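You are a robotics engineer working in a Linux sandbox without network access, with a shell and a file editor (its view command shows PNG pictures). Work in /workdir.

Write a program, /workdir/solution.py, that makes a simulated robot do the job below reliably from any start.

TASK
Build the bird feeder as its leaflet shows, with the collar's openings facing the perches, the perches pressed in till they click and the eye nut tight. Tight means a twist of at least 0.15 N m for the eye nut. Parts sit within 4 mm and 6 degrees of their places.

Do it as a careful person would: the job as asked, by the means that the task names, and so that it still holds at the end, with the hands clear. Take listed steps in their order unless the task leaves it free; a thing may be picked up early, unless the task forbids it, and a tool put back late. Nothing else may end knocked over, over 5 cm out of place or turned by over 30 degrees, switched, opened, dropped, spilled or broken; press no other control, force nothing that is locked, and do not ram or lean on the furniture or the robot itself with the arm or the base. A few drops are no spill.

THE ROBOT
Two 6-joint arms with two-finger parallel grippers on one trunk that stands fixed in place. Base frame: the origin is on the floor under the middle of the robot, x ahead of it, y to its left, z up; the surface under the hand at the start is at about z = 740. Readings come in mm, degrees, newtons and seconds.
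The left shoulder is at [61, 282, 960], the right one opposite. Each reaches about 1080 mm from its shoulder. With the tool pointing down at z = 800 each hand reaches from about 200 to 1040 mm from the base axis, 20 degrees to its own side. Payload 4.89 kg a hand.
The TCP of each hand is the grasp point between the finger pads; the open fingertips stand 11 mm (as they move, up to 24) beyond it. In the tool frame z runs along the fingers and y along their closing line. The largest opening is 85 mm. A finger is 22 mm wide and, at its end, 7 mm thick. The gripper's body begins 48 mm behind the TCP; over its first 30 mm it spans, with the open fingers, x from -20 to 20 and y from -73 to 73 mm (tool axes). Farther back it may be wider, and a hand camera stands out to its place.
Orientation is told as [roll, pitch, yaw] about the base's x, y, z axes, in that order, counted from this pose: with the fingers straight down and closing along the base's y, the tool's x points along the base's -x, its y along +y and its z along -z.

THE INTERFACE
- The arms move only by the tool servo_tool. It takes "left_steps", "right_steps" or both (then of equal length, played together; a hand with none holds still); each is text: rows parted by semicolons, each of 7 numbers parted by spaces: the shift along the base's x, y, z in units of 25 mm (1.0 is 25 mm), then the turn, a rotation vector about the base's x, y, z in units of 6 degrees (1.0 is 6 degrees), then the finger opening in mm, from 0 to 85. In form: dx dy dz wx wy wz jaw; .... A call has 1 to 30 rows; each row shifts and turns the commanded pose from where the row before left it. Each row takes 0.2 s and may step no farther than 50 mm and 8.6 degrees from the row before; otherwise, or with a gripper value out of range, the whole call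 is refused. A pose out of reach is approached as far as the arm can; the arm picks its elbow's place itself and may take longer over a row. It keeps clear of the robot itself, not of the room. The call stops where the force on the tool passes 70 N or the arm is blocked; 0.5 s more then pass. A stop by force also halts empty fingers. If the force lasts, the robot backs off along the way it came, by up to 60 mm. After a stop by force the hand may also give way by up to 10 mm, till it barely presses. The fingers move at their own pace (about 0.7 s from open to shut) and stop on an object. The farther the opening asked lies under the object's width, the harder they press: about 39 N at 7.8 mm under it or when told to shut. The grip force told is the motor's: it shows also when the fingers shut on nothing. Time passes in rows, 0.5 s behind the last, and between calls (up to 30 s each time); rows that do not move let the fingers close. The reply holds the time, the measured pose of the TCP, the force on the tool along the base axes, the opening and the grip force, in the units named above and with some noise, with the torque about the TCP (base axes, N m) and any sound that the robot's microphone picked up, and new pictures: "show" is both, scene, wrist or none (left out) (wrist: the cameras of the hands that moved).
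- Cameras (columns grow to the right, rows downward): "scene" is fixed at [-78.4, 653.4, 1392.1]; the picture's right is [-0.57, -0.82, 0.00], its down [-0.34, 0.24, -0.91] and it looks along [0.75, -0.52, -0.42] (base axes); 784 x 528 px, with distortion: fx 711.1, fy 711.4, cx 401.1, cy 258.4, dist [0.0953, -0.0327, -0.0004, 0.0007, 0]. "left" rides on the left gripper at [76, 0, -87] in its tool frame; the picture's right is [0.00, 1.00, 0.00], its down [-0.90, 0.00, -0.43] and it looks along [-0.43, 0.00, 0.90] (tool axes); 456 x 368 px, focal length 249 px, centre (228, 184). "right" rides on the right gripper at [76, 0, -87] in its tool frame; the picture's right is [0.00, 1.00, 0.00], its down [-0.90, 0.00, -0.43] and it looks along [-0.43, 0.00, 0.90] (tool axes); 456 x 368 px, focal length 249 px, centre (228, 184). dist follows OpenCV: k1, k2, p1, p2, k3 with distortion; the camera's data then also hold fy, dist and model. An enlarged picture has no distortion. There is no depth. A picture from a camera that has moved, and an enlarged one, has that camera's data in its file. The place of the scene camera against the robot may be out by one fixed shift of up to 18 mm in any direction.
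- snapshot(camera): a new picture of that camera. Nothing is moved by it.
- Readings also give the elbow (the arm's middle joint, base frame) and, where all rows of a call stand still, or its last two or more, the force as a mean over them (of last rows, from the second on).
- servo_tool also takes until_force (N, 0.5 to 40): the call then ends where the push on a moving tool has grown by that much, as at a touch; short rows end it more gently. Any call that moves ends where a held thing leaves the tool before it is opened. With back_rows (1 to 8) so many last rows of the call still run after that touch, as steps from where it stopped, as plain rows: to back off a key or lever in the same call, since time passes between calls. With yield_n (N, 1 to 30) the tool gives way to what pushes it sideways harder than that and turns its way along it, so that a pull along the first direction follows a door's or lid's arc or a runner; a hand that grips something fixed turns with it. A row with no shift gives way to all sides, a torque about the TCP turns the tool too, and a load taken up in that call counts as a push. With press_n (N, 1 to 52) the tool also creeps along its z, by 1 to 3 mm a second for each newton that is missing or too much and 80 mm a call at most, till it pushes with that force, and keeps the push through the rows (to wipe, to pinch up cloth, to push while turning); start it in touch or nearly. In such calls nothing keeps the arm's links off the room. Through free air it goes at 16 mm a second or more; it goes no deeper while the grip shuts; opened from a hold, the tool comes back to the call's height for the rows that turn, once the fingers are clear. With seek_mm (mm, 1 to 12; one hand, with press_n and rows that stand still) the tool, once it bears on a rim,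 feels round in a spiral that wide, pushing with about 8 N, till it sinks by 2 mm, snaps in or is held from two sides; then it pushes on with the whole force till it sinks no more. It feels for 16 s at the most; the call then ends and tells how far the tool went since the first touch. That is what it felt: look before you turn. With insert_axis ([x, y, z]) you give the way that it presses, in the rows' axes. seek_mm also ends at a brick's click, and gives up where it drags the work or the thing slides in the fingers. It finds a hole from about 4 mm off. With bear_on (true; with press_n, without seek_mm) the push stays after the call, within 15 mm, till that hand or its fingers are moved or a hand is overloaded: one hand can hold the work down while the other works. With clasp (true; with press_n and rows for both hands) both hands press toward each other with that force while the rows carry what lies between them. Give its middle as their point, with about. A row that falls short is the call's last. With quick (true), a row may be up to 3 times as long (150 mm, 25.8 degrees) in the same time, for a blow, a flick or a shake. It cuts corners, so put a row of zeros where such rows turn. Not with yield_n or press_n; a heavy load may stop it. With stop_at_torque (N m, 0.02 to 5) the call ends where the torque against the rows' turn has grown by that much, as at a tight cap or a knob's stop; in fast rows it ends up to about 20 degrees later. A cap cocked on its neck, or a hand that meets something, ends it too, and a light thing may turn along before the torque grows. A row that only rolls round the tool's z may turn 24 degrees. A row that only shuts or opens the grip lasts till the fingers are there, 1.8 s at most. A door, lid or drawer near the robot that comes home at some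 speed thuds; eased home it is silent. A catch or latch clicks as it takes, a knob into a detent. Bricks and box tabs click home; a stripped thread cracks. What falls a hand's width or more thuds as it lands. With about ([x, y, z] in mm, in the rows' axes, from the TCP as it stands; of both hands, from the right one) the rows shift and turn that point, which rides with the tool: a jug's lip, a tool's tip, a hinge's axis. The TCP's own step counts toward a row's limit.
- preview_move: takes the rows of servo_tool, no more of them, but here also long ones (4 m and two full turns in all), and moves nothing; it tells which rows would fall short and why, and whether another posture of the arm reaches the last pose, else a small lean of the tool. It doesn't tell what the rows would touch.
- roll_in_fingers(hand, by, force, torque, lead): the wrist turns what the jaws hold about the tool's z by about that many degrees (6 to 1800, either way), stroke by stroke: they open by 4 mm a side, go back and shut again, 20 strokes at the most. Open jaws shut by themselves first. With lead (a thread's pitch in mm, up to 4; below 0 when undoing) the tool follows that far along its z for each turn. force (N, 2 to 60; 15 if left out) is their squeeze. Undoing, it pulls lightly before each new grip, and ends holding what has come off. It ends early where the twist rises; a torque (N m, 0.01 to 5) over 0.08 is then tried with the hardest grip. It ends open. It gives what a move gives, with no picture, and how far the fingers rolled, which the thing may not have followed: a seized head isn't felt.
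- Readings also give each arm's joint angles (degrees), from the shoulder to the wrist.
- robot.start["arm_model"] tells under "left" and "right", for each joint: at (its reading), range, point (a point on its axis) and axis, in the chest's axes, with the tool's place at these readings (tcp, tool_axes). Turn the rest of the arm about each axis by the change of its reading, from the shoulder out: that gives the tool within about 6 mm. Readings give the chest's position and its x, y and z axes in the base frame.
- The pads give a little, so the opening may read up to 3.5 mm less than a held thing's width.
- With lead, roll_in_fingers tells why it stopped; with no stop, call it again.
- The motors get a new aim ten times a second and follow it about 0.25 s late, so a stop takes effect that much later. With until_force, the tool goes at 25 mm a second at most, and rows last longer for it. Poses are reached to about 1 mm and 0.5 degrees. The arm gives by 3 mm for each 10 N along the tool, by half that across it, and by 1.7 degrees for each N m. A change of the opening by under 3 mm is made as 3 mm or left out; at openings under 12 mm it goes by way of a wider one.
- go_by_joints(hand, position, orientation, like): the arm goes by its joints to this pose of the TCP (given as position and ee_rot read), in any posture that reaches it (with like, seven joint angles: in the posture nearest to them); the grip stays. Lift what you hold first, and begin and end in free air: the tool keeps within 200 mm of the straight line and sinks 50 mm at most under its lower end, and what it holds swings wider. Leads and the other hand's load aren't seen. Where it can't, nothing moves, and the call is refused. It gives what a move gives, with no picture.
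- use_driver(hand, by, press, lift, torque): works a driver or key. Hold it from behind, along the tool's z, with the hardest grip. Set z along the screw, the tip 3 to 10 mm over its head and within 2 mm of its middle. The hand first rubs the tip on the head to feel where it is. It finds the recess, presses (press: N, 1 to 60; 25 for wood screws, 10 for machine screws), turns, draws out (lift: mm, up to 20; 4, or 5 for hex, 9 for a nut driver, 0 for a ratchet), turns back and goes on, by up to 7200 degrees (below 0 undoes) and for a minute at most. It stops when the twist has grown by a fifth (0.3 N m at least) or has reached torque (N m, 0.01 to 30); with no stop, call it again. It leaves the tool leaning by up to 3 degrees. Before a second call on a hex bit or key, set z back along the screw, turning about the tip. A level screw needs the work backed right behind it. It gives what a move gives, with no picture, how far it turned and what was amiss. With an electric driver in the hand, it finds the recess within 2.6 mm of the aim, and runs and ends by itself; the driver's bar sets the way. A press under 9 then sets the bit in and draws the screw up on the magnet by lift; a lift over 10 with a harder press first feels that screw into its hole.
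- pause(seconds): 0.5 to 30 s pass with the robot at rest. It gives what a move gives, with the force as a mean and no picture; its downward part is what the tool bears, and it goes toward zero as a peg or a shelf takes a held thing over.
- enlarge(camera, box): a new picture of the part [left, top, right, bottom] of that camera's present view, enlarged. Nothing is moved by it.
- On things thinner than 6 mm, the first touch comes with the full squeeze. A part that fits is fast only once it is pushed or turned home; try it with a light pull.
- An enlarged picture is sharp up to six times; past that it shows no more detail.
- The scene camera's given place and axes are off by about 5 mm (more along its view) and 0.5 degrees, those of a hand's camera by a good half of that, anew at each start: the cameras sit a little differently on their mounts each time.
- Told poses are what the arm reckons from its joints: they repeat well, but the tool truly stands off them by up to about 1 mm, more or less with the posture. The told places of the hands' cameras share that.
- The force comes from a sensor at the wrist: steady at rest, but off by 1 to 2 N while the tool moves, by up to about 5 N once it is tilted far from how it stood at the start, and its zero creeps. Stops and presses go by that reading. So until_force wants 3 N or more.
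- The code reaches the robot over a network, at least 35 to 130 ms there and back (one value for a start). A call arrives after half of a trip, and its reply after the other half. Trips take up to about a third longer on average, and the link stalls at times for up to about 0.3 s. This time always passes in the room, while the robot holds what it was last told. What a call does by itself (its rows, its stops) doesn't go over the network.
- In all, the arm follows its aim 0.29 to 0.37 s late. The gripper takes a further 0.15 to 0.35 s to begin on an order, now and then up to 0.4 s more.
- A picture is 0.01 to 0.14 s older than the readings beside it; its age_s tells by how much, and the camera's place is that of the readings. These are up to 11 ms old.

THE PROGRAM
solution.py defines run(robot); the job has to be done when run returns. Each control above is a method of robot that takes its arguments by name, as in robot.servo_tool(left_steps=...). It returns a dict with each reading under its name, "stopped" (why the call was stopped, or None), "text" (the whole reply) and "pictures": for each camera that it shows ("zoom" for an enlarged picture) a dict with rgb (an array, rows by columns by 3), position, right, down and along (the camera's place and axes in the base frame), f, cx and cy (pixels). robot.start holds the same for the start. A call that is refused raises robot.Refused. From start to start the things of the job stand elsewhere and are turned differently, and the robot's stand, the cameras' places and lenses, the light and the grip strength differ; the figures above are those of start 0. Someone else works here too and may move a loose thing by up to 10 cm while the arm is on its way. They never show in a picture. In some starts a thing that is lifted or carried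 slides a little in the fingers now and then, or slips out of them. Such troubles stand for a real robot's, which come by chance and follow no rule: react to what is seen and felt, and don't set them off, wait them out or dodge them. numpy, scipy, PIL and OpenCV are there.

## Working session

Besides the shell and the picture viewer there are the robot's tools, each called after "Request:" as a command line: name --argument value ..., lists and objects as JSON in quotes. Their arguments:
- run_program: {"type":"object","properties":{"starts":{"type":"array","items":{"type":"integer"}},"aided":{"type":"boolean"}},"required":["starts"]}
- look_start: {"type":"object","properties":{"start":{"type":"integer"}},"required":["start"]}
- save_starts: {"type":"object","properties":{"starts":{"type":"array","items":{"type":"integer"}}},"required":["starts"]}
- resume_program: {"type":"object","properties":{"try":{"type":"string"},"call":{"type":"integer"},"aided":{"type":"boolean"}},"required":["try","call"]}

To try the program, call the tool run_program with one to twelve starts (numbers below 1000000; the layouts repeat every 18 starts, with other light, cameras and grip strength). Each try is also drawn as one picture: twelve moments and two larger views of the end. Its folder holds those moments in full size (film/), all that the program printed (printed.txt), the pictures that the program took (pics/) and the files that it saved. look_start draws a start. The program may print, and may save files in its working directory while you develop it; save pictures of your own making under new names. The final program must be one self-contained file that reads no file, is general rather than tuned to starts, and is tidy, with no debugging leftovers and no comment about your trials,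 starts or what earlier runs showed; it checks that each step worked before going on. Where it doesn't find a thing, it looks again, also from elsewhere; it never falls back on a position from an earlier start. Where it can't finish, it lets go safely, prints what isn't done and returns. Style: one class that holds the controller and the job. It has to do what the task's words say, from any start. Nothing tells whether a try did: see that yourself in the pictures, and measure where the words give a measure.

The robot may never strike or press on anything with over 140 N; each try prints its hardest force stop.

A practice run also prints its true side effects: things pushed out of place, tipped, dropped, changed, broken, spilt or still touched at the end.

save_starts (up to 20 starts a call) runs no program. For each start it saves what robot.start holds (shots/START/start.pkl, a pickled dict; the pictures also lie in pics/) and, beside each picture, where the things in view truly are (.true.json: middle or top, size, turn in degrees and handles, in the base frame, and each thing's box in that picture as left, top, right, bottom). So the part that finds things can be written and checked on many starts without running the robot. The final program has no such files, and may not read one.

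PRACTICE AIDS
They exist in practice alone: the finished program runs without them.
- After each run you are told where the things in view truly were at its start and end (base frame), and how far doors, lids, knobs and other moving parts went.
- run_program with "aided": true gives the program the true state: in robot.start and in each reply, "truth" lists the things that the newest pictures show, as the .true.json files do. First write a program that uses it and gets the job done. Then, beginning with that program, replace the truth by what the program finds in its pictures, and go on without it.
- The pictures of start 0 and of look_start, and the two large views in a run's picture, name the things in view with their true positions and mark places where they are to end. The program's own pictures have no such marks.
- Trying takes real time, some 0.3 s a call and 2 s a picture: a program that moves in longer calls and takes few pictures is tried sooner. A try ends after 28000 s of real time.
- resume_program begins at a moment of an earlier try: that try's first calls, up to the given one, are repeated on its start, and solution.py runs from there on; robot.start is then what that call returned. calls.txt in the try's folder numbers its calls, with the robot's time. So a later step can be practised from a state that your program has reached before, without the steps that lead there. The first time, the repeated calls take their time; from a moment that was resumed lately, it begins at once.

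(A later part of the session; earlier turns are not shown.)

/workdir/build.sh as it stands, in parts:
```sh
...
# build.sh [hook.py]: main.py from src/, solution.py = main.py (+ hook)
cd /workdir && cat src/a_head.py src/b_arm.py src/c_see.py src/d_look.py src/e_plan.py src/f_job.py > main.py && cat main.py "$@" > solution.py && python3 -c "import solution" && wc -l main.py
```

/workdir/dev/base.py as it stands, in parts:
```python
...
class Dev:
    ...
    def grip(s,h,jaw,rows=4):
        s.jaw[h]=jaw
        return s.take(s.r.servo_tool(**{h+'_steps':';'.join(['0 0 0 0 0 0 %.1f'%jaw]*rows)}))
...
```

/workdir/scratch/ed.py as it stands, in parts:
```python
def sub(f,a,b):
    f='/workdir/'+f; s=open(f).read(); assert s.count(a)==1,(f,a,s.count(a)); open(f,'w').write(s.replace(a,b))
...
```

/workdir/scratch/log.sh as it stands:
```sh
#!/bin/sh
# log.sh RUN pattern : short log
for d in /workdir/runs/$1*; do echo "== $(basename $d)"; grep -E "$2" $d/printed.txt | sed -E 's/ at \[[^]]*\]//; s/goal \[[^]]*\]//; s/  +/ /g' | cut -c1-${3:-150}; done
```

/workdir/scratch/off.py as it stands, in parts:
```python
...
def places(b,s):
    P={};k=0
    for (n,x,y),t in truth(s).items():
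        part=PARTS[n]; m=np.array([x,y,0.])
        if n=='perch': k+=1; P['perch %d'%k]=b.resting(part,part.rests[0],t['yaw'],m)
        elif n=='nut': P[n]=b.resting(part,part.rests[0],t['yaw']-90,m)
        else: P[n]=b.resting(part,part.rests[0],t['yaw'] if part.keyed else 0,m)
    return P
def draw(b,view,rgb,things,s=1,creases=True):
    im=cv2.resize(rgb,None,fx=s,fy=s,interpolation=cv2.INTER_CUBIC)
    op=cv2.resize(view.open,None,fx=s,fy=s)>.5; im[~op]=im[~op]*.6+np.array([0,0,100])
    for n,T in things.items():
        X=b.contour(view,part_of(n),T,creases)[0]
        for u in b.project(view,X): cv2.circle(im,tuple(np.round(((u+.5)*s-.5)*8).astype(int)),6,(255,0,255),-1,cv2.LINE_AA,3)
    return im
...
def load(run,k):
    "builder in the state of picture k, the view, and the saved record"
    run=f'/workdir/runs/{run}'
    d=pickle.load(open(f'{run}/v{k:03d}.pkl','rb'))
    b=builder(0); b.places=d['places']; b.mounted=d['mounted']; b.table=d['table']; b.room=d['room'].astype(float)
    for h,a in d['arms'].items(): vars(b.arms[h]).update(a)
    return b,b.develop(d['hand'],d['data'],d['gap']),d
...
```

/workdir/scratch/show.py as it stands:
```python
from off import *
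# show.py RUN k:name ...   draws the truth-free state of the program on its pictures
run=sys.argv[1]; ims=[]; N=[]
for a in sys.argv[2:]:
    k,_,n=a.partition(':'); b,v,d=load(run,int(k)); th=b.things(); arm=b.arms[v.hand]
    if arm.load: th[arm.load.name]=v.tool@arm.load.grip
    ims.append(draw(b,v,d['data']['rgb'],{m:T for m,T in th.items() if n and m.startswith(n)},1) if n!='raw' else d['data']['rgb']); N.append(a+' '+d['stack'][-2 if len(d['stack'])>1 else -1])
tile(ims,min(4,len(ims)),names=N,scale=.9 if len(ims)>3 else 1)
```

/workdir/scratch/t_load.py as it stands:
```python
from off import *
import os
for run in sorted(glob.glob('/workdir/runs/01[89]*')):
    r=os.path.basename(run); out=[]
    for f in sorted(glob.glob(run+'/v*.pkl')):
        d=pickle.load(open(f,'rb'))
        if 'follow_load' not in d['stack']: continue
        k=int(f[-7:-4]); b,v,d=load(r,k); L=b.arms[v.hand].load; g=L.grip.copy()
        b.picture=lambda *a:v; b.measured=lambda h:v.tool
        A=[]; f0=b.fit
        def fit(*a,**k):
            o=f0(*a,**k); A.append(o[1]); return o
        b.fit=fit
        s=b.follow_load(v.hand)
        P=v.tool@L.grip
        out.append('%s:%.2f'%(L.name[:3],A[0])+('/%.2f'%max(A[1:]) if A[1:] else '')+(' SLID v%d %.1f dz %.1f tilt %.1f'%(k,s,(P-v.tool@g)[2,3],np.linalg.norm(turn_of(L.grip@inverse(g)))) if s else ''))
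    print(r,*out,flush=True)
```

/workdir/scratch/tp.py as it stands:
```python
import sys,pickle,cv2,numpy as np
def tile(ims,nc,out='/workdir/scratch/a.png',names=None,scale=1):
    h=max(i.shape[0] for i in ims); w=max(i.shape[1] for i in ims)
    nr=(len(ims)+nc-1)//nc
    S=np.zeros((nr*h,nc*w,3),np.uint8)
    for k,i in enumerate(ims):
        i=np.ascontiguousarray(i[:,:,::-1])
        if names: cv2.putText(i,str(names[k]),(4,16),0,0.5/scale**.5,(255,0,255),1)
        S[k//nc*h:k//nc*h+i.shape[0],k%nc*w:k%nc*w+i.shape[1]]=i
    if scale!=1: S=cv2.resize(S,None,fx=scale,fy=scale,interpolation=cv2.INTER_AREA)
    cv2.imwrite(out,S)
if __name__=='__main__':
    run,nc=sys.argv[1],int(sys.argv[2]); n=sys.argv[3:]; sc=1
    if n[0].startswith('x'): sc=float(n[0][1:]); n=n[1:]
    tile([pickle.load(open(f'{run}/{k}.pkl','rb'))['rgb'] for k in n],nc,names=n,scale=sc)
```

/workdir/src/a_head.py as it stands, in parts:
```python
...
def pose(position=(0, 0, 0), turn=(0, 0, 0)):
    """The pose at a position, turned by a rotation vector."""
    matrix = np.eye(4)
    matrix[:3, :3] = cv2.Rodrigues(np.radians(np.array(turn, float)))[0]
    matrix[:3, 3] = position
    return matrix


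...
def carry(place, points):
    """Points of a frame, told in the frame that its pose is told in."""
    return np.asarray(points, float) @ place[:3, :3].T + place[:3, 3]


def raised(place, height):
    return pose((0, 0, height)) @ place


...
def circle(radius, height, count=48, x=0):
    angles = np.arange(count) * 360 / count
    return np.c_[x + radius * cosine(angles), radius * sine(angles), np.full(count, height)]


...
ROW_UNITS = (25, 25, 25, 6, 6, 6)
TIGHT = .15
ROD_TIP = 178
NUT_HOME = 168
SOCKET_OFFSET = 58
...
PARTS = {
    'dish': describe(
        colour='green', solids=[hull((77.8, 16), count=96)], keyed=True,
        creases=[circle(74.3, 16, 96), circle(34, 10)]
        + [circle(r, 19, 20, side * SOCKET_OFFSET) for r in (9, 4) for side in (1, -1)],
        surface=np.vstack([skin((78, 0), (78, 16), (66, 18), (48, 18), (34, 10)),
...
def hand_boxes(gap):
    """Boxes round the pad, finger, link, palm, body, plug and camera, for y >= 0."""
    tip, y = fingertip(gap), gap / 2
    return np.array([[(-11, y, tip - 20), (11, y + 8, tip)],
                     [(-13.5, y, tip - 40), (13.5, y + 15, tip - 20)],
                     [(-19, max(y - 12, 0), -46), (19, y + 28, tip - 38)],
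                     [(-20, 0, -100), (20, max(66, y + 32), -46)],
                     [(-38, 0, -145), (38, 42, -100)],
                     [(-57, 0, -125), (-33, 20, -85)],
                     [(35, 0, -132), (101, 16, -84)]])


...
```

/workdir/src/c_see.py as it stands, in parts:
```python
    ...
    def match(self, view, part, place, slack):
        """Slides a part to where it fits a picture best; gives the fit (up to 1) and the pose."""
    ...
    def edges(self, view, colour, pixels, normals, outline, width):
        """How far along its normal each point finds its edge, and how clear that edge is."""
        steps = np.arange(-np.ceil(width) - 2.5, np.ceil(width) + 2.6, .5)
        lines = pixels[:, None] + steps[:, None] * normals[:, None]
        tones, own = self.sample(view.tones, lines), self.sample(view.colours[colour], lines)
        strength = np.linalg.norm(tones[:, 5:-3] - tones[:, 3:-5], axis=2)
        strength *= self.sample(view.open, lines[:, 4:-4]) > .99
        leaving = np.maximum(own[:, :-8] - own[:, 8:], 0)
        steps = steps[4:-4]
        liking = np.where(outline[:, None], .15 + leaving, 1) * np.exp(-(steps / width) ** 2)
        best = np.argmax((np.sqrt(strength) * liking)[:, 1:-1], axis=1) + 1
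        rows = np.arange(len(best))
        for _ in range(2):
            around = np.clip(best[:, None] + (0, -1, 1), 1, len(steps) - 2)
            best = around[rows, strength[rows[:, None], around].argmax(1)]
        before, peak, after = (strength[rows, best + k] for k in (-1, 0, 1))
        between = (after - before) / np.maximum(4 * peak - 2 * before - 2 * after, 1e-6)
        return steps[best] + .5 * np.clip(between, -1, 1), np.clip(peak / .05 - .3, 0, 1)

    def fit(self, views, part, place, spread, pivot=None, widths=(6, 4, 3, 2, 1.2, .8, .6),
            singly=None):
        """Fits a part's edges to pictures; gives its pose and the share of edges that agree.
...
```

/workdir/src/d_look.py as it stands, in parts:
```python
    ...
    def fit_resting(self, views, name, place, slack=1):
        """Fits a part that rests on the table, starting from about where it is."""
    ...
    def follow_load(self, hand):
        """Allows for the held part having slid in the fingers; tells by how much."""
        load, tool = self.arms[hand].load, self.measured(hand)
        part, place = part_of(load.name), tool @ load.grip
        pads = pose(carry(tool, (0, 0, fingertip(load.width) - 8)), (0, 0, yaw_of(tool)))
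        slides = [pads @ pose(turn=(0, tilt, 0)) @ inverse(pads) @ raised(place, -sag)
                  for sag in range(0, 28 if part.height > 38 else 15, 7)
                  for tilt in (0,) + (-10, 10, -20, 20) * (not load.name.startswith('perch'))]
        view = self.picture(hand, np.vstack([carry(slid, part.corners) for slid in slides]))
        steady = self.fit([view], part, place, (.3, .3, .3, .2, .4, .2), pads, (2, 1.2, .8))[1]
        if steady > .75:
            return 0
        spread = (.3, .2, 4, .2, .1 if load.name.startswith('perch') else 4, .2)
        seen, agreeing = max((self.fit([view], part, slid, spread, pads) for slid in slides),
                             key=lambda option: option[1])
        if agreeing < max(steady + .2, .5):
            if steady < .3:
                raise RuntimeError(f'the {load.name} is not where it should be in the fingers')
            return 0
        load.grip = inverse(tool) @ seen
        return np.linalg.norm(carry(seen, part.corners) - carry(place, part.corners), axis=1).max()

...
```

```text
truly, at the start (base frame, mm): feeder dish middle [880.0, -108.0, 829.0], turned -4.0 degrees; seed cone middle [771.0, 254.0, 754.0], turned -105.0 degrees; port collar middle [733.0, -80.0, 760.0], turned -33.0 degrees; seed tube middle [1040.0, -272.0, 790.0], turned -109.0 degrees; tube top middle [698.0, 157.0, 747.0], turned 171.0 degrees; rain roof middle [805.0, -385.0, 758.0], turned -122.0 degrees; perch middle [848.0, 73.0, 764.0], turned 15.0 degrees; perch middle [915.0, 91.0, 764.0], turned 15.0 degrees; eye nut middle [720.0, 31.0, 749.0], turned -93.0 degrees; perch block middle [881.0, 82.0, 748.0], turned -75.0 degrees
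truly, at the end (base frame, mm): feeder dish middle [861.0, -118.0, 829.0], turned 18.0 degrees; seed cone middle [862.0, -117.0, 760.0], turned -110.0 degrees; port collar middle [861.0, -117.0, 766.0], turned 20.0 degrees; seed tube middle [862.0, -116.0, 824.0], turned -112.0 degrees; rain roof middle [861.0, -117.0, 889.0], turned -117.0 degrees; perch middle [806.0, -136.0, 768.0], turned 18.0 degrees; perch middle [917.0, -100.0, 768.0], turned 18.0 degrees; eye nut middle [861.0, -118.0, 929.0], turned 177.0 degrees
                                                                                                                                                                                                                                                                                                                                                                                                                                                                                                                                                                                                                                                                                                                                                                                                                                                                                                                                                                                                                                                                                                                                                                                                                                                                                                                                                                                                                                                                                                                                                                                                                                                                                                                                                                                                                                                                                                                                            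                                                                                                                                                                                                                                                                                                                                                                                                                                                                                                                                                                                                                                                      .

start 34: the program ran to its end; ended at 794 s after 384 calls; force stops 0; side effects: none; picture: runs/020_start34/film.png
truly, at the start (base frame, mm): feeder dish middle [865.0, -91.0, 829.0], turned 158.0 degrees; seed cone middle [994.0, 63.0, 754.0], turned -169.0 degrees; port collar middle [689.0, -5.0, 760.0], turned 83.0 degrees; seed tube middle [897.0, -247.0, 790.0], turned -77.0 degrees; tube top middle [712.0, 90.0, 747.0], turned -106.0 degrees; rain roof middle [867.0, -389.0, 758.0], turned -86.0 degrees; perch middle [825.0, 184.0, 764.0], turned -18.0 degrees; perch middle [892.0, 163.0, 764.0], turned -18.0 degrees; eye nut middle [872.0, 85.0, 749.0], turned -173.0 degrees
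truly, at the end (base frame, mm): feeder dish middle [851.0, -87.0, 829.0], turned 160.0 degrees; seed cone middle [851.0, -88.0, 760.0], turned -170.0 degrees; port collar middle [851.0, -86.0, 766.0], turned 159.0 degrees; seed tube middle [851.0, -86.0, 824.0], turned -75.0 degrees; rain roof middle [851.0, -86.0, 889.0], turned -86.0 degrees; perch middle [797.0, -67.0, 768.0], turned -20.0 degrees; perch middle [906.0, -107.0, 768.0], turned -21.0 degrees; eye nut middle [852.0, -87.0, 929.0], turned 35.0 degrees
                                                                                                                                                                                                                                                                                                                                                                                                                                                                                                                                                                                                                                                                                                                                                                                                                                                                                                                                                                                                                                                                                                                                                                                                                                                                                                                                                                                                                                                                                                                                                                                                                                                                                                                                                                                                                                                                                                                                                  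                                                                                                                                                                                                                                                                                                                                                                                                                                                                                                                                                                                                                                                .

start 35: the program ran to its end; ended at 790 s after 398 calls; force stops 0; side effects: none; picture: runs/020_start35/film.png
truly, at the start (base frame, mm): feeder dish middle [811.0, -187.0, 829.0], turned -102.0 degrees; seed cone middle [986.0, 35.0, 754.0], turned 84.0 degrees; port collar middle [869.0, 160.0, 760.0], turned -76.0 degrees; seed tube middle [994.0, -119.0, 790.0], turned 19.0 degrees; tube top middle [879.0, -39.0, 747.0], turned 124.0 degrees; rain roof middle [817.0, -422.0, 758.0], turned -64.0 degrees; perch middle [780.0, 55.0, 764.0], turned 0.0 degrees; perch middle [850.0, 55.0, 764.0], turned 0.0 degrees; eye nut middle [692.0, 18.0, 749.0], turned 102.0 degrees; perch block middle [815.0, 55.0, 748.0], turned -90.0 degrees
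truly, at the end (base frame, mm): feeder dish middle [811.0, -184.0, 829.0], turned -103.0 degrees; seed cone middle [810.0, -183.0, 760.0], turned 53.0 degrees; port collar middle [811.0, -183.0, 766.0], turned -103.0 degrees; seed tube middle [811.0, -183.0, 824.0], turned 3.0 degrees; rain roof middle [811.0, -184.0, 889.0], turned -68.0 degrees; perch middle [798.0, -240.0, 768.0], turned -103.0 degrees; perch middle [824.0, -128.0, 768.0], turned 76.0 degrees; eye nut middle [811.0, -184.0, 929.0], turned 31.0 degrees
                                                                                                                                                                                                                                                                                                                                                                                                                                                                                                                                                                                                                                                                                                                                                                                                                                                                                                                                                                                                                                                                                                                                                                                                                                                                                                                                                                                                                                                                                                                                                                                                                                                                                                                                                                                                                                                                                                                                             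                                                                                                                                                                                                                                                                                                                                                                                                                                                                                                                                                                                                                                                     .
```

```bash
cd /workdir/scratch; ./log.sh 020 'SLID|STOPPED|Trouble|thud|BUG|Not done|crack' 120 | uniq -c | head -80
```

```text
      1 == 020_start20
      1  SLID 51.4 nut yaw -77.3 tilt 122.9 ERR [ -0.3 8.6 -47. ] dyaw 4.7 truetilt 108
      1 Trouble: the nut slid in the fingers.
      1  SLID 12.2 nut yaw -84.2 tilt 91.7 ERR [ 1.7 -3.3 5.1] dyaw -2.2 truetilt 109
      1 Trouble: the nut slid in the fingers.
      1  SLID 6.7 nut yaw -82.0 tilt 99.0 ERR [ 2.4 -1.2 0.7] dyaw -1.0 truetilt 109
      1 Trouble: the nut slid in the fingers.
      1  SLID 4.6 nut yaw -81.3 tilt 100.4 ERR [ 1.4 -0.6 0.1] dyaw -2.3 truetilt 109
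      1 Trouble: the nut slid in the fingers.
      1  SLID 44.8 nut yaw -73.5 tilt 126.1 ERR [ -1.7 6.8 -38.7] dyaw 4.5 truetilt 109
      1 Trouble: the nut slid in the fingers.
      1  STOPPED stopped in row 5 (right hand): the held thing left the tool; the commanded pose is now the measured one
      1 Trouble: the nut slipped out of the fingers.
      1  STOPPED stopped in row 5 (right hand): the held thing left the tool; the commanded pose is now the measured one
      1 Trouble: the nut slipped out of the fingers.
      1 == 020_start21
      1 Trouble: the collar is not where it was.
      1 == 020_start22
      1  STOPPED stopped in row 5 (right hand): the held thing left the tool; the commanded pose is now the measured one
      1 Trouble: the top slipped out of the fingers.
      1 == 020_start23
     10 Trouble: the tube does not look as expected.
      1 Not done: tube, top, roof, nut
      1 == 020_start24
      1 == 020_start25
      1 == 020_start26
      1  STOPPED stopped in row 3 (right hand): the held thing left the tool; the commanded pose is now the measured one
      1 Trouble: the dish slipped out of the fingers.
     10 Trouble: the arms find no way to fit the nut.
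      1 Not done: nut
      1 == 020_start27
      1  SLID 2.3 cone yaw 0.0 tilt 0.4 ERR [ 0.7 -0.2 -0.4] dyaw 29.0 truetilt 0
      1 == 020_start28
      1 == 020_start29
      1 == 020_start34
      1 == 020_start35
      1 Trouble: the top is not where it was.
```

```bash
cd /workdir/scratch && grep -A200 'Fitted the roof' ../runs/020_start20/printed.txt | grep -E 'GRIP|TAKE|Trouble|at call|MEASURED' | sed -E 's/  +/ /g; s/\[(0\.[0-9]+), [0-9., ]*\]/[\1..]/' | cut -c1-160 | head -48; grep -A4 'tube does not' ../runs/020_start23/printed.txt | cut -c1-170| head -8;  grep -A8 'Fitted the roof' ../runs/020_start26/printed.txt | cut -c1-170; grep -E 'survey|dish' ../runs/020_start26/printed.txt | head -14 | cut -c1-170
```

```text
 MEASURED right nut at [ 712.8 -220.3 747.9] yaw -80.6 tilt 108.7 ERR [-1.2 0.7 -1.1] dyaw 1.4 truetilt 109
TAKE nut right cost 4.9 [ -0. 44. -85.6] goal [ 760. -250. 740.] call 315 t 492.8
 v095 GRIP [0.49..] gap 24.5 nut at [ 713.1 -220. 765.8] yaw -80.6 tilt 108.7 ERR [ 0.1 1. -1.2] dyaw 1.4 truetilt 108
Trouble: the nut slid in the fingers.
 at call 325 picture 96 ['mount', 'fetch', 'lift']
 MEASURED right nut at [ 712.2 -220.3 748.2] yaw -79.7 tilt 109.1 ERR [-0.8 0.7 -0.8] dyaw 2.3 truetilt 109
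TAKE nut right cost 4.8 [ 0. 44. -84.8] goal [ 760. -250. 740.] call 334 t 527.1
 v101 GRIP [0.45..] gap 24.5 nut at [ 713.3 -220.2 766.2] yaw -79.6 tilt 109.1 ERR [-0.7 -0.2 0.2] dyaw 2.4 truetilt 109
Trouble: the nut slid in the fingers.
 at call 344 picture 102 ['mount', 'fetch', 'lift']
 MEASURED right nut at [ 711.5 -220.9 747.5] yaw -79.4 tilt 109.5 ERR [-0.5 0.1 -1.5] dyaw 1.6 truetilt 109
TAKE nut right cost 4.8 [ -0. 44. -84.4] goal [ 760. -250. 740.] call 353 t 560.6
 v107 GRIP [0.47..] gap 24.5 nut at [ 712.2 -220.8 765.6] yaw -79.3 tilt 109.5 ERR [ 0.2 0.2 -1.4] dyaw 1.7 truetilt 109
Trouble: the nut slid in the fingers.
 at call 363 picture 108 ['mount', 'fetch', 'lift']
 MEASURED right nut at [ 711.3 -222.1 748.2] yaw -78.9 tilt 109.3 ERR [-0.7 -0.1 -0.8] dyaw 2.1 truetilt 109
TAKE nut right cost 4.8 [ 0. 44. -84.1] goal [ 760. -250. 740.] call 372 t 593.9
 v113 GRIP [0.54..] gap 24.5 nut at [ 712. -222.3 766. ] yaw -78.9 tilt 109.3 ERR [-1. -0.3 0. ] dyaw 0.1 truetilt 109
Trouble: the nut slid in the fingers.
 at call 382 picture 114 ['mount', 'fetch', 'lift']
 MEASURED right nut at [ 711.8 -222. 747.8] yaw -77.5 tilt 109.1 ERR [-1.2 0. -1.2] dyaw 2.5 truetilt 109
TAKE nut right cost 4.8 [ 0. 44. -82.5] goal [ 760. -250. 740.] call 391 t 627.7
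 v119 GRIP [0.52..] gap 24.5 nut at [ 711.7 -221.9 765.6] yaw -77.5 tilt 109.1 ERR [-0.3 0.1 -0.4] dyaw 0.5 truetilt 109
Trouble: the nut slid in the fingers.
 at call 401 picture 120 ['mount', 'fetch', 'lift']
 MEASURED right nut at [ 711.1 -222. 748.1] yaw -76.0 tilt 109.2 ERR [-0.9 0. -0.9] dyaw 2.0 truetilt 109
TAKE nut right cost 4.8 [ 0. 44. -81.] goal [ 760. -250. 740.] call 410 t 661.6
Trouble: the nut slipped out of the fingers.
 at call 415 picture 125 ['mount', 'fetch', 'lift', 'move', 'check_hold']
 MEASURED right nut at [ 714.7 -219.6 747.4] yaw -82.4 tilt 109.5 ERR [-1.3 0.4 -1.6] dyaw 1.6 truetilt 109
TAKE nut right cost 4.9 [ 0. 44. -87.4] goal [ 760. -250. 740.] call 424 t 687.6
 v130 GRIP [0.72..] gap 24.5 nut at [ 714.7 -219.4 765.5] yaw -82.4 tilt 109.5 ERR [-0.3 0.6 -1.5] dyaw 0.6 truetilt 109
 MEASURED right nut at [ 755.8 -246.7 758.9] yaw 136.1 tilt 0.1 ERR [-0.2 0.3 -2.1] dyaw 0.1 truetilt 0
TAKE nut right cost 1.8 [ 0. 0. 46.1] goal [850.2 -89.8 913.8] call 442 t 719.7
 v135 GRIP [0.97] gap 4.8 nut at [ 755.7 -246.3 776.4] yaw 136.1 tilt 0.1 ERR [-0.3 -0.3 -2.6] dyaw 0.1 truetilt 0
Trouble: the nut slipped out of the fingers.
 at call 449 picture 136 ['mount', 'insert', 'travel', 'move', 'check_hold']
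 MEASURED right nut at [ 753.8 -246.5 759.6] yaw 135.6 tilt 0.1 ERR [-1.2 -0.5 -1.4] dyaw -0.4 truetilt 0
TAKE nut right cost 1.8 [ 0. 0. 45.6] goal [850.5 -89.7 913.9] call 459 t 742.9
 v141 GRIP [0.97] gap 4.8 nut at [ 753.3 -245.7 777.9] yaw 135.6 tilt 0.1 ERR [ 0.3 -0.7 -1.1] dyaw -0.4 truetilt 0
 v142 GRIP [0.97] gap 4.8 nut at [850.6 -88.7 963. ] yaw 135.2 tilt 0.1 ERR [-0.4 -0.7 -2. ] dyaw 0.2 truetilt 0
Trouble: the tube does not look as expected.
   at call 203 picture 63 ['mount', 'fetch', 'decide', 'measure', 'measure']
   v065 measure/fit_resting fit 0.41 moved [-1.7  0.4  0.2] tube at [ 989.4 -201.2  790.2] yaw 0.0 tilt 0.0 ERR [0.4 0.8 0.2] dyaw -45.0 truetilt 0
Trouble: the tube does not look as expected.
   at call 213 picture 66 ['mount', 'fetch', 'decide', 'measure', 'measure']
   v068 measure/fit_resting fit 0.41 moved [-1.7 -0.4  0.4] tube at [ 989.4 -201.1  790.4] yaw 0.0 tilt 0.0 ERR [0.4 0.9 0.4] dyaw -45.0 truetilt 0
Trouble: the tube does not look as expected.
   at call 223 picture 69 ['mount', 'fetch', 'decide', 'measure', 'measure']
Fitted the roof.
   v090 measure/fit_resting fit 0.92 moved [ 1.1  0.6 -3.8] nut at [996.  -70.7 745.4] yaw -158.1 tilt 108.0 ERR [ 2.   0.3 -3.6] dyaw -0.1 truetilt 109
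   v091 measure/fit_resting fit 0.87 moved [-0.9 -0.4 -2.7] nut at [995.  -71.  746.7] yaw -160.7 tilt 107.6 ERR [ 1.  -0.  -2.3] dyaw -2.7 truetilt 109
   MEASURED right nut at [995.  -71.  746.7] yaw -160.7 tilt 107.6 ERR [ 1.  -0.  -2.3] dyaw -2.7 truetilt 109
Trouble: the arms find no way to fit the nut.
   at call 330 picture 92 ['mount', 'fetch']
   v094 measure/fit_resting fit 0.92 moved [ 1.   0.6 -3.8] nut at [995.9 -70.5 745.5] yaw -157.9 tilt 107.9 ERR [ 1.9  0.5 -3.5] dyaw 0.1 truetilt 109
   v095 measure/fit_resting fit 0.89 moved [-0.6 -0.2 -3. ] nut at [995.2 -70.8 746.3] yaw -160.3 tilt 107.9 ERR [ 1.2  0.2 -2.7] dyaw -2.3 truetilt 109
   MEASURED right nut at [995.2 -70.8 746.3] yaw -160.3 tilt 107.9 ERR [ 1.2  0.2 -2.7] dyaw -2.3 truetilt 109
survey dish(829,-51)U cone(906,112)U collar(878,-204)U perch 1(826,239)U perch 2(766,201)U tube(967,-251)U top(677,-118)U roof(773,-326)U nut(1012,-62)L 624
   v010 calibrate/calibrate fit 0.90 moved [0.4 2.2 0.7] dish at [832.2 -50.4 829.7] yaw -77.2 tilt 0.0 ERR [0.2 0.6 0.7] dyaw -0.2 truetilt 0
   v010 calibrate/calibrate fit 0.90 moved [0.  0.1 0. ] dish at [832.2 -50.4 829. ] yaw -77.3 tilt 0.1 ERR [0.2 0.6 0. ] dyaw -0.3 truetilt 0
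   v015 calibrate/calibrate fit 0.95 moved [ 1.9 -3.5  0.4] dish at [831.9 -51.7 829.4] yaw -77.1 tilt 0.1 ERR [-0.1 -0.7  0.4] dyaw -0.1 truetilt 0
   v015 calibrate/calibrate fit 0.95 moved [0.  0.1 0. ] dish at [831.9 -51.7 829. ] yaw -77.1 tilt 0.0 ERR [-0.1 -0.7  0. ] dyaw -0.1 truetilt 0
   MEASURED right dish at [831.9 -51.7 829.3] yaw -77.1 tilt 0.0 ERR [-0.1 -0.7  0.3] dyaw -0.1 truetilt 0
TAKE dish right cost 0.5 [  0. -30.  15.] goal [810. -20. 740.] call 44 t 81.5
   v021 take/take fit 0.97 moved [ 0.  -0.3 -0.2] dish at [831.8 -52.  829.1] yaw -77.1 tilt 0.0 ERR [-0.2 -1.   0.1] dyaw -0.1 truetilt 0
Trouble: the dish slipped out of the fingers.
   at call 50 picture 22 ['place_dish', 'set_down', 'travel', 'move', 'check_hold']
   MEASURED right dish at [832.  -52.8 829. ] yaw -77.1 tilt 0.0 ERR [-1.  -0.8 -0. ] dyaw -0.1 truetilt 0
TAKE dish right cost 0.5 [  0. -30.  15.] goal [810. -20. 740.] call 55 t 108.0
   v024 take/take fit 0.96 moved [ 0.2 -0.1  0.1] dish at [832.2 -52.9 829.1] yaw -77.2 tilt 0.1 ERR [-0.8 -0.9  0.1] dyaw -0.2 truetilt 0
   MEASURED right dish at [794.6 -82.1 829.1] yaw -76.3 tilt 0.0 ERR [-0.4 -1.1  0.1] dyaw -0.3 truetilt 0
```

```bash
cd /workdir/scratch && sed -n '17,30p' ../runs/020_start26/printed.txt | cut -c1-190; grep -A3 'top slipped' ../runs/020_start22/printed.txt | cut -c1-170; python3 show.py 020_start20 95:nut 101:nut 107:nut 130:nut; cp a.png b.png; python3 show.py 020_start23 62:raw 62:tube 65:tube; python3 -c "
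import cv2,numpy as np
a,b=cv2.imread('b.png'),cv2.imread('a.png'); w=max(a.shape[1],b.shape[1]); p=lambda i:np.pad(i,((0,0),(0,w-i.shape[1]),(0,0))); cv2.imwrite('a.png',np.vstack([p(a),p(b)]))"
```

```text
   MEASURED right dish at [832.  -52.8 829. ] yaw -77.1 tilt 0.0 ERR [-1.  -0.8 -0. ] dyaw -0.1 truetilt 0
TAKE dish right cost 0.5 [  0. -30.  15.] goal [810. -20. 740.] call 55 t 108.0
   v024 take/take fit 0.96 moved [ 0.2 -0.1  0.1] dish at [832.2 -52.9 829.1] yaw -77.2 tilt 0.1 ERR [-0.8 -0.9  0.1] dyaw -0.2 truetilt 0
   lower [804.9 -21.4] short -0.0 [ 0.8 -1.  -0.1]
   MEASURED right dish at [794.6 -82.1 829.1] yaw -76.3 tilt 0.0 ERR [-0.4 -1.1  0.1] dyaw -0.3 truetilt 0
   v028 measure/fit_resting fit 0.98 moved [ 1.   0.2 -1.7] cone at [908.4 110.8 752.3] yaw -0.0 tilt 0.1 ERR [ 0.4 -0.2 -1.7] dyaw 39.0 truetilt 0
   MEASURED left cone at [908.4 110.8 752.3] yaw -0.0 tilt 0.1 ERR [ 0.4 -0.2 -1.7] dyaw 39.0 truetilt 0
TAKE cone left cost 3.4 [  0. -43.   0.] goal [794.6 -82.1 746.1] call 75 t 140.7
   v029 take/take fit 0.95 moved [0.1 0.3 0.5] cone at [908.5 111.1 752.8] yaw -0.4 tilt 0.1 ERR [ 0.5  0.1 -1.2] dyaw 38.6 truetilt 0
   v030 GRIP [0.73, 0.69, 0.69, 0.69, 0.7, 0.69, 0.58, 0.53, 0.47, 0.56, 0.22, 0.32, 0.35, 0.33, 0.38, 0.33] gap 18.0 cone at [908.4 111.2 768.3] yaw 0.0 tilt 0.1 ERR [-0.6 -0.8 -1.7] dyaw 4
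   v031 GRIP [0.68, 0.67, 0.67, 0.68, 0.67, 0.67, 0.55, 0.51, 0.43, 0.58, 0.29, 0.23, 0.35, 0.42, 0.41, 0.41] gap 18.0 cone at [795.2 -82.1 957.1] yaw 0.0 tilt 0.1 ERR [-0.8 -0.1 -1.9] dyaw 
   lower [784.6 -80.9] short -2.2 [-0.6  2.3  3.1]
Fitted the cone.
   v034 measure/fit_resting fit 0.93 moved [-1.2  0.1 -0.8] collar at [ 874.6 -208.4  759.2] yaw -0.0 tilt 0.1 ERR [-1.4 -1.4 -0.8] dyaw 17.0 truetilt 0
Trouble: the top slipped out of the fingers.
   at call 277 picture 77 ['mount', 'fetch', 'lift', 'move', 'check_hold']
   v079 measure/fit_resting fit 0.99 moved [-0.   0.3 -1.8] top at [690.4 165.4 745.2] yaw -0.0 tilt 0.1 ERR [ 0.4 -0.6 -1.8] dyaw -24.0 truetilt 0
   MEASURED right top at [690.4 165.4 745.2] yaw -0.0 tilt 0.1 ERR [ 0.4 -0.6 -1.8] dyaw -24.0 truetilt 0
```

View /workdir/scratch/a.png

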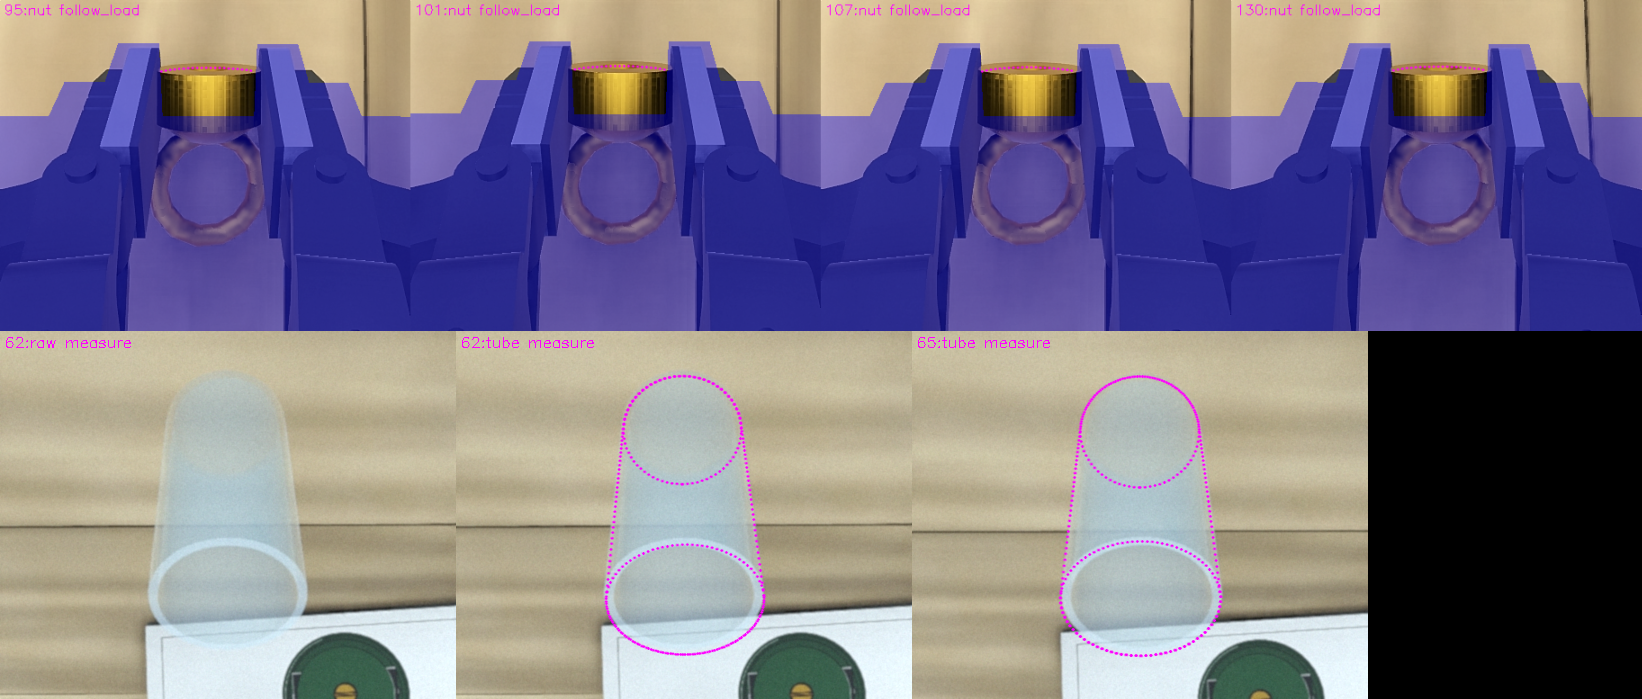

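```bash
cd /workdir/scratch && cat > stats.py <<'E'
import re,sys,glob,collections
import numpy as np
A=collections.defaultdict(list); E=collections.defaultdict(list)
for f in [f for p in sys.argv[1:] for f in glob.glob(f'/workdir/runs/{p}*/printed.txt')]:
    last='?'
    for l in open(f):
        m=re.match(r'\s+v\d+ (\w+)/\w+ fit ([\d.]+) moved \[.*?\] (\w+) at',l)
        if m: A[m[1],m[3]].append(float(m[2]))
        m=re.match(r'\s+v\d+ GRIP \[([\d.]+).*?\] gap \S+ (\w+) at',l)
        if m: A['grip',m[2]].append(float(m[1]))
        m=re.match(r'\s+v\d+ inspect agree \[([\d.]+)',l)
        if m: A['inspect',''].append(float(m[1]))
        m=re.match(r'TAKE (\w+)',l)
        if m: last=m[1]; n=0
        m=re.match(r'\s+lower .* short (\S+)',l)
        if m: n+=1; short=float(m[1])
        m=re.match(r'Fitted the (\w+)',l)
        if m: E[m[1]].append((n,short))
for k in sorted(A): v=np.sort(A[k]); print(k,len(v),v[:3],'med',np.median(v).round(2))
for k in E: print(k,*['%d:%.1f'%x for x in E[k]])
E
python3 stats.py 020; ./log.sh 020_start24 'TAKE|survey' 170 | head -5
```

```text
('calibrate', 'dish') 48 [0.88 0.88 0.9 ] med 0.94
('grip', 'collar') 24 [0.72 0.74 0.75] med 0.84
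('grip', 'cone') 24 [0.51 0.68 0.72] med 0.84
('grip', 'nut') 36 [0.45 0.47 0.49] med 0.95
('grip', 'perch') 48 [0.54 0.6  0.65] med 0.9
('grip', 'roof') 22 [0.69 0.77 0.86] med 0.9
('grip', 'top') 22 [0.95 0.96 0.98] med 0.99
('grip', 'tube') 22 [0.43 0.5  0.51] med 0.62
('inspect', '') 54 [0.92 0.93 0.94] med 0.97
('measure', 'collar') 28 [0.85 0.86 0.87] med 0.92
('measure', 'cone') 13 [0.97 0.98 0.98] med 0.99
('measure', 'nut') 98 [0.66 0.73 0.75] med 0.89
('measure', 'perch') 50 [0.9  0.92 0.92] med 0.96
('measure', 'roof') 11 [0.93 0.93 0.94] med 0.95
('measure', 'top') 14 [0.86 0.87 0.88] med 0.98
('measure', 'tube') 21 [0.4 0.4 0.4] med 0.63
('take', 'collar') 16 [0.64 0.76 0.78] med 0.88
('take', 'cone') 12 [0.94 0.94 0.95] med 0.98
('take', 'dish') 10 [0.93 0.94 0.94] med 0.96
('take', 'nut') 27 [0.8  0.8  0.85] med 0.9
('take', 'perch') 28 [0.79 0.79 0.79] med 0.91
('take', 'roof') 11 [0.8  0.84 0.84] med 0.85
('take', 'top') 13 [0.12 0.97 0.97] med 0.98
('take', 'tube') 11 [0.41 0.43 0.47] med 0.62
cone 1:-1.4 2:-0.9 1:-1.3 1:-1.4 1:-0.6 1:-1.2 1:-0.9 1:-2.2 1:-0.4 1:-1.1 2:-1.3 2:-0.4
collar 1:-1.1 1:-0.1 1:-0.7 1:-1.6 0:0.4 1:-0.2 1:-0.8 1:0.5 5:-0.5 1:0.2 1:-0.8 1:-1.1
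perch 4:1.0 9:1.0 2:1.8 2:2.3 2:0.4 2:0.7 2:1.0 2:2.3 2:1.6 2:1.4 2:0.2 2:1.1 2:1.7 2:1.7 2:0.9 8:0.9 4:1.5 5:1.6 2:0.2 2:1.2 2:1.2 6:1.7 2:0.4 5:2.0
tube 1:-0.5 1:-0.4 1:-0.3 1:-0.7 1:-0.7 1:-1.1 1:-0.6 1:-0.5 1:0.0 1:-0.1 1:-1.1
top 1:-2.0 2:-0.4 1:-1.6 1:-1.8 1:-1.6 1:-1.3 1:-2.5 1:-2.0 1:-2.3 3:-0.5 1:-2.3
roof 1:-1.1 1:-1.1 1:-1.5 1:-1.1 1:-1.4 1:-0.8 1:-1.4 1:-1.5 1:-1.0 1:-0.9 1:-0.5
nut 1:-2.5 1:-2.0 1:-1.5 1:-2.0 1:-1.1 1:-1.6 1:-1.3 1:-1.0 1:-2.0 1:-1.4
== 020_start24
survey dish(886,-118)U cone(750,-166)U collar(725,-45)U perch 1(793,171)U perch 2(731,155)U tube(873,-270)U top(654,52)U roof(737,-367)U nut(723,68)L 634
TAKE dish right cost 0.6 [ 0. -30. 0.] call 49 t 108.3
TAKE cone right cost 3.2 [ 0. -43. 0.] call 68 t 138.6
TAKE collar right cost 2.1 [ 0. -43. 0.] call 92 t 182.8
```

```bash
cd /workdir/scratch && cat > e3.py <<'E'
from ed import *
sub('src/c_see.py','''        return steps[best] + .5 * np.clip(between, -1, 1), np.clip(peak / .05 - .3, 0, 1)''',
'''        clear = np.clip(peak / (FAINT if colour == 'pale' else .05) - .3, 0, 1)
        return steps[best] + .5 * np.clip(between, -1, 1), clear''')
sub('src/a_head.py','TIGHT = .15\n','TIGHT = .15\nFAINT = .05\n')
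sub('src/a_head.py','(-19, max(y - 12, 0), -46)','(-19, max(y - 12, min(y + 1, 8)), -46)')
E
python3 e3.py; cd .. && ./build.sh dev/hook.py; cd scratch; cat > t_tube3.py <<'E'
from off import *
import os,main
L=[]
for run in sorted(glob.glob('/workdir/runs/020*')):
    r=os.path.basename(run); prev=None
    for f in sorted(glob.glob(run+'/v*.pkl'))[45:]:
        d=pickle.load(open(f,'rb')); k=int(f[-7:-4]); l=d['arms'][d['hand']]['load']
        if 'follow_load' in d['stack'] and l.name=='tube':
            if not prev: L+= [(r,k-2,'m')]
            else: L.append((r,k,'h')); break
            prev=1
L+=[('020_start23',62,'m'),('019_start0',68,'h')]
V=[load(r,k)+(w,) for r,k,w in L]
for cr in ([circle(25,100),circle(25,0)],[circle(25,100),circle(22,100),circle(25,0)]):
  for faint in (.05,.03,.02):
    PARTS['tube'].creases=cr; main.FAINT=faint; M=[];H=[];W=[];X=[];E=[]
    for b,v,d,w in V:
        T=[t for t in d['truth'] if 'seed tube' in t['name']][0]
        if w=='m':
            P,ag=b.fit_resting([v],'tube',b.places['tube']); M.append(ag); E.append(np.linalg.norm(carry(P,(0,0,50))-T['centre']))
            W.append(max(b.fit_resting([v],'tube',pose(s)@P)[1] for s in ((18,0,0),(0,18,0),(-18,0,0)))); continue
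        place=v.tool@b.arms[v.hand].load.grip
        H.append(b.fit([v],PARTS['tube'],place,(.3,.3,.3,.2,.4,.2),None,(2,1.2,.8))[1])
        X.append(b.fit([v],PARTS['tube'],raised(place,14),(.3,.3,.3,.2,.4,.2),None,(2,1.2,.8))[1])
    print(len(cr),faint,'M',np.sort(M)[:3],'wrong',np.sort(W)[-3:],'err %.2f'%np.mean(E),'H',np.sort(H[:-1])[:3],'slid %.2f'%H[-1],'off',np.sort(X)[-3:])
E
python3 t_tube3.py
```

```text
1541 main.py
2 0.05 M [0.4  0.63 0.64] wrong [0.17 0.22 0.23] err 1.35 H [0.39 0.43 0.49] slid 0.22 off [0.35 0.35 0.37]
2 0.03 M [0.62 0.8  0.8 ] wrong [0.26 0.29 0.3 ] err 1.36 H [0.56 0.58 0.61] slid 0.34 off [0.42 0.42 0.43]
2 0.02 M [0.77 0.86 0.88] wrong [0.3  0.35 0.37] err 1.37 H [0.59 0.66 0.68] slid 0.42 off [0.45 0.49 0.53]
3 0.05 M [0.43 0.64 0.65] wrong [0.12 0.19 0.21] err 1.32 H [0.35 0.43 0.45] slid 0.25 off [0.35 0.35 0.37]
3 0.03 M [0.65 0.8  0.82] wrong [0.24 0.24 0.25] err 1.34 H [0.55 0.56 0.61] slid 0.37 off [0.42 0.42 0.43]
3 0.02 M [0.79 0.89 0.89] wrong [0.29 0.3  0.33] err 1.35 H [0.59 0.66 0.68] slid 0.45 off [0.45 0.49 0.53]
```

```bash
cd /workdir/scratch && cat > e4.py <<'E'
from ed import *
sub('src/c_see.py','''FAINT if colour''','''.03 if colour''')
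sub('src/a_head.py','FAINT = .05\n','')
sub('src/d_look.py','max(steady + .2, .5)','max(steady + .15, .55)')
E
python3 e4.py; cd .. && ./build.sh dev/hook.py; cd scratch; sed -i "s#01\[89\]\*#0*'+sys.argv[1]+'*#" t_load.py; sed -i "s#        s=b.follow_load(v.hand)#        try: s=b.follow_load(v.hand)\n        except RuntimeError: s=99#; s#out.append('%s:%.2f'#if s or A[0]<.7: out.append('%s:%.2f'#" t_load.py; python3 t_load.py 20_; python3 t_load.py 19_; python3 t_load.py 18_
```

```text
1540 main.py
020_start20 con:0.67/0.85 SLID v27 1.8 dz 0.7 tilt 0.5 con:0.62/0.92 SLID v28 1.8 dz 0.6 tilt 0.3 per:0.67/0.67 tub:0.65/0.77
020_start21 tub:0.69/0.76 tub:0.60/0.58
020_start22
020_start23 con:0.68/0.73 con:0.51/0.86 SLID v23 1.8 dz 1.0 tilt 0.5 col:0.68/0.80
020_start24
020_start25 tub:0.62/0.69
020_start26 con:0.64/0.64 con:0.63/0.69 per:0.75/0.93 SLID v54 1.1 dz -0.1 tilt 0.0
020_start27 con:0.51/0.83 SLID v27 2.4 dz 1.2 tilt 3.2 con:0.45/0.95 SLID v28 2.6 dz 1.6 tilt 0.4 tub:0.59/0.69 nut:0.68/0.98 SLID v93 2.0 dz -1.0 tilt 0.8
020_start28
020_start29 con:0.68/0.72 per:0.55/0.69 per:0.69/0.75 tub:0.66/0.66 roo:0.70/0.86 SLID v78 2.0 dz -0.7 tilt 0.6
020_start34 tub:0.65/0.68
020_start35 con:0.70/0.83
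019_start0 per:0.67/0.69 tub:0.28/0.56 SLID v67 34.6 dz -17.4 tilt 13.9
019_start1 con:0.67/0.82 con:0.66/0.82 SLID v26 1.4 dz 0.9 tilt 0.5
019_start14 nut:0.69/0.93 SLID v88 15.4 dz -0.7 tilt 22.2
019_start16
019_start7
019_start8
018_start1 per:0.69/0.72
018_start10 con:0.69/0.85 SLID v20 1.8 dz 1.1 tilt 1.9 per:0.64/0.86 SLID v40 2.7 dz 2.5 tilt 1.1
018_start12 per:0.61/0.60 per:0.48/0.70 SLID v37 2.1 dz 1.4 tilt 0.9 per:0.65/0.67 per:0.49/0.73 SLID v44 2.0 dz 1.4 tilt 0.8 nut:0.71/0.89 SLID v71 14.6 dz -1.8 tilt 22.6 nut:0.67/0.78 nut:0.48/0.99 SLID v78 3.4 dz -2.6 tilt 1.7
018_start5 per:0.68/0.88 SLID v36 1.6 dz -0.6 tilt 0.4 per:0.62/0.87 SLID v37 1.6 dz -0.7 tilt 0.3 nut:0.74/0.98 SLID v79 18.3 dz -17.7 tilt 2.0
```

```bash
cd /workdir/scratch && cat > t_l2.py <<'E'
from off import *
ims=[]
for r,k in (('019_start14',88),('018_start12',71)):
    b,v,d=load(r,k); L=b.arms[v.hand].load; g=L.grip.copy()
    b.picture=lambda *a:v; b.measured=lambda h:v.tool
    b.follow_load(v.hand); print([(t['centre'],t['tilt']) for t in d['truth'] if 'nut' in t['name']],[(carry(v.tool@x,(0,0,20.7)),np.degrees(np.arccos((v.tool@x)[2,2]))) for x in (g,L.grip)])
    ims+=[draw(b,v,d['data']['rgb'],{'nut':v.tool@x},1) for x in (g,L.grip)]
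tile(ims,4,scale=.9)
E
python3 t_l2.py
```

```text
[([658.0, -245.0, 767.0], 108)] [(array([ 658.42, -245.38,  765.23]), np.float64(107.41507219481164)), (array([ 656.74, -245.86,  772.46]), np.float64(85.21383573940284))]
[([723.0, -55.0, 767.0], 108)] [(array([723.65, -54.99, 766.36]), np.float64(107.8470712035177)), (array([721.68, -55.68, 772.61]), np.float64(85.20100520552754))]
```

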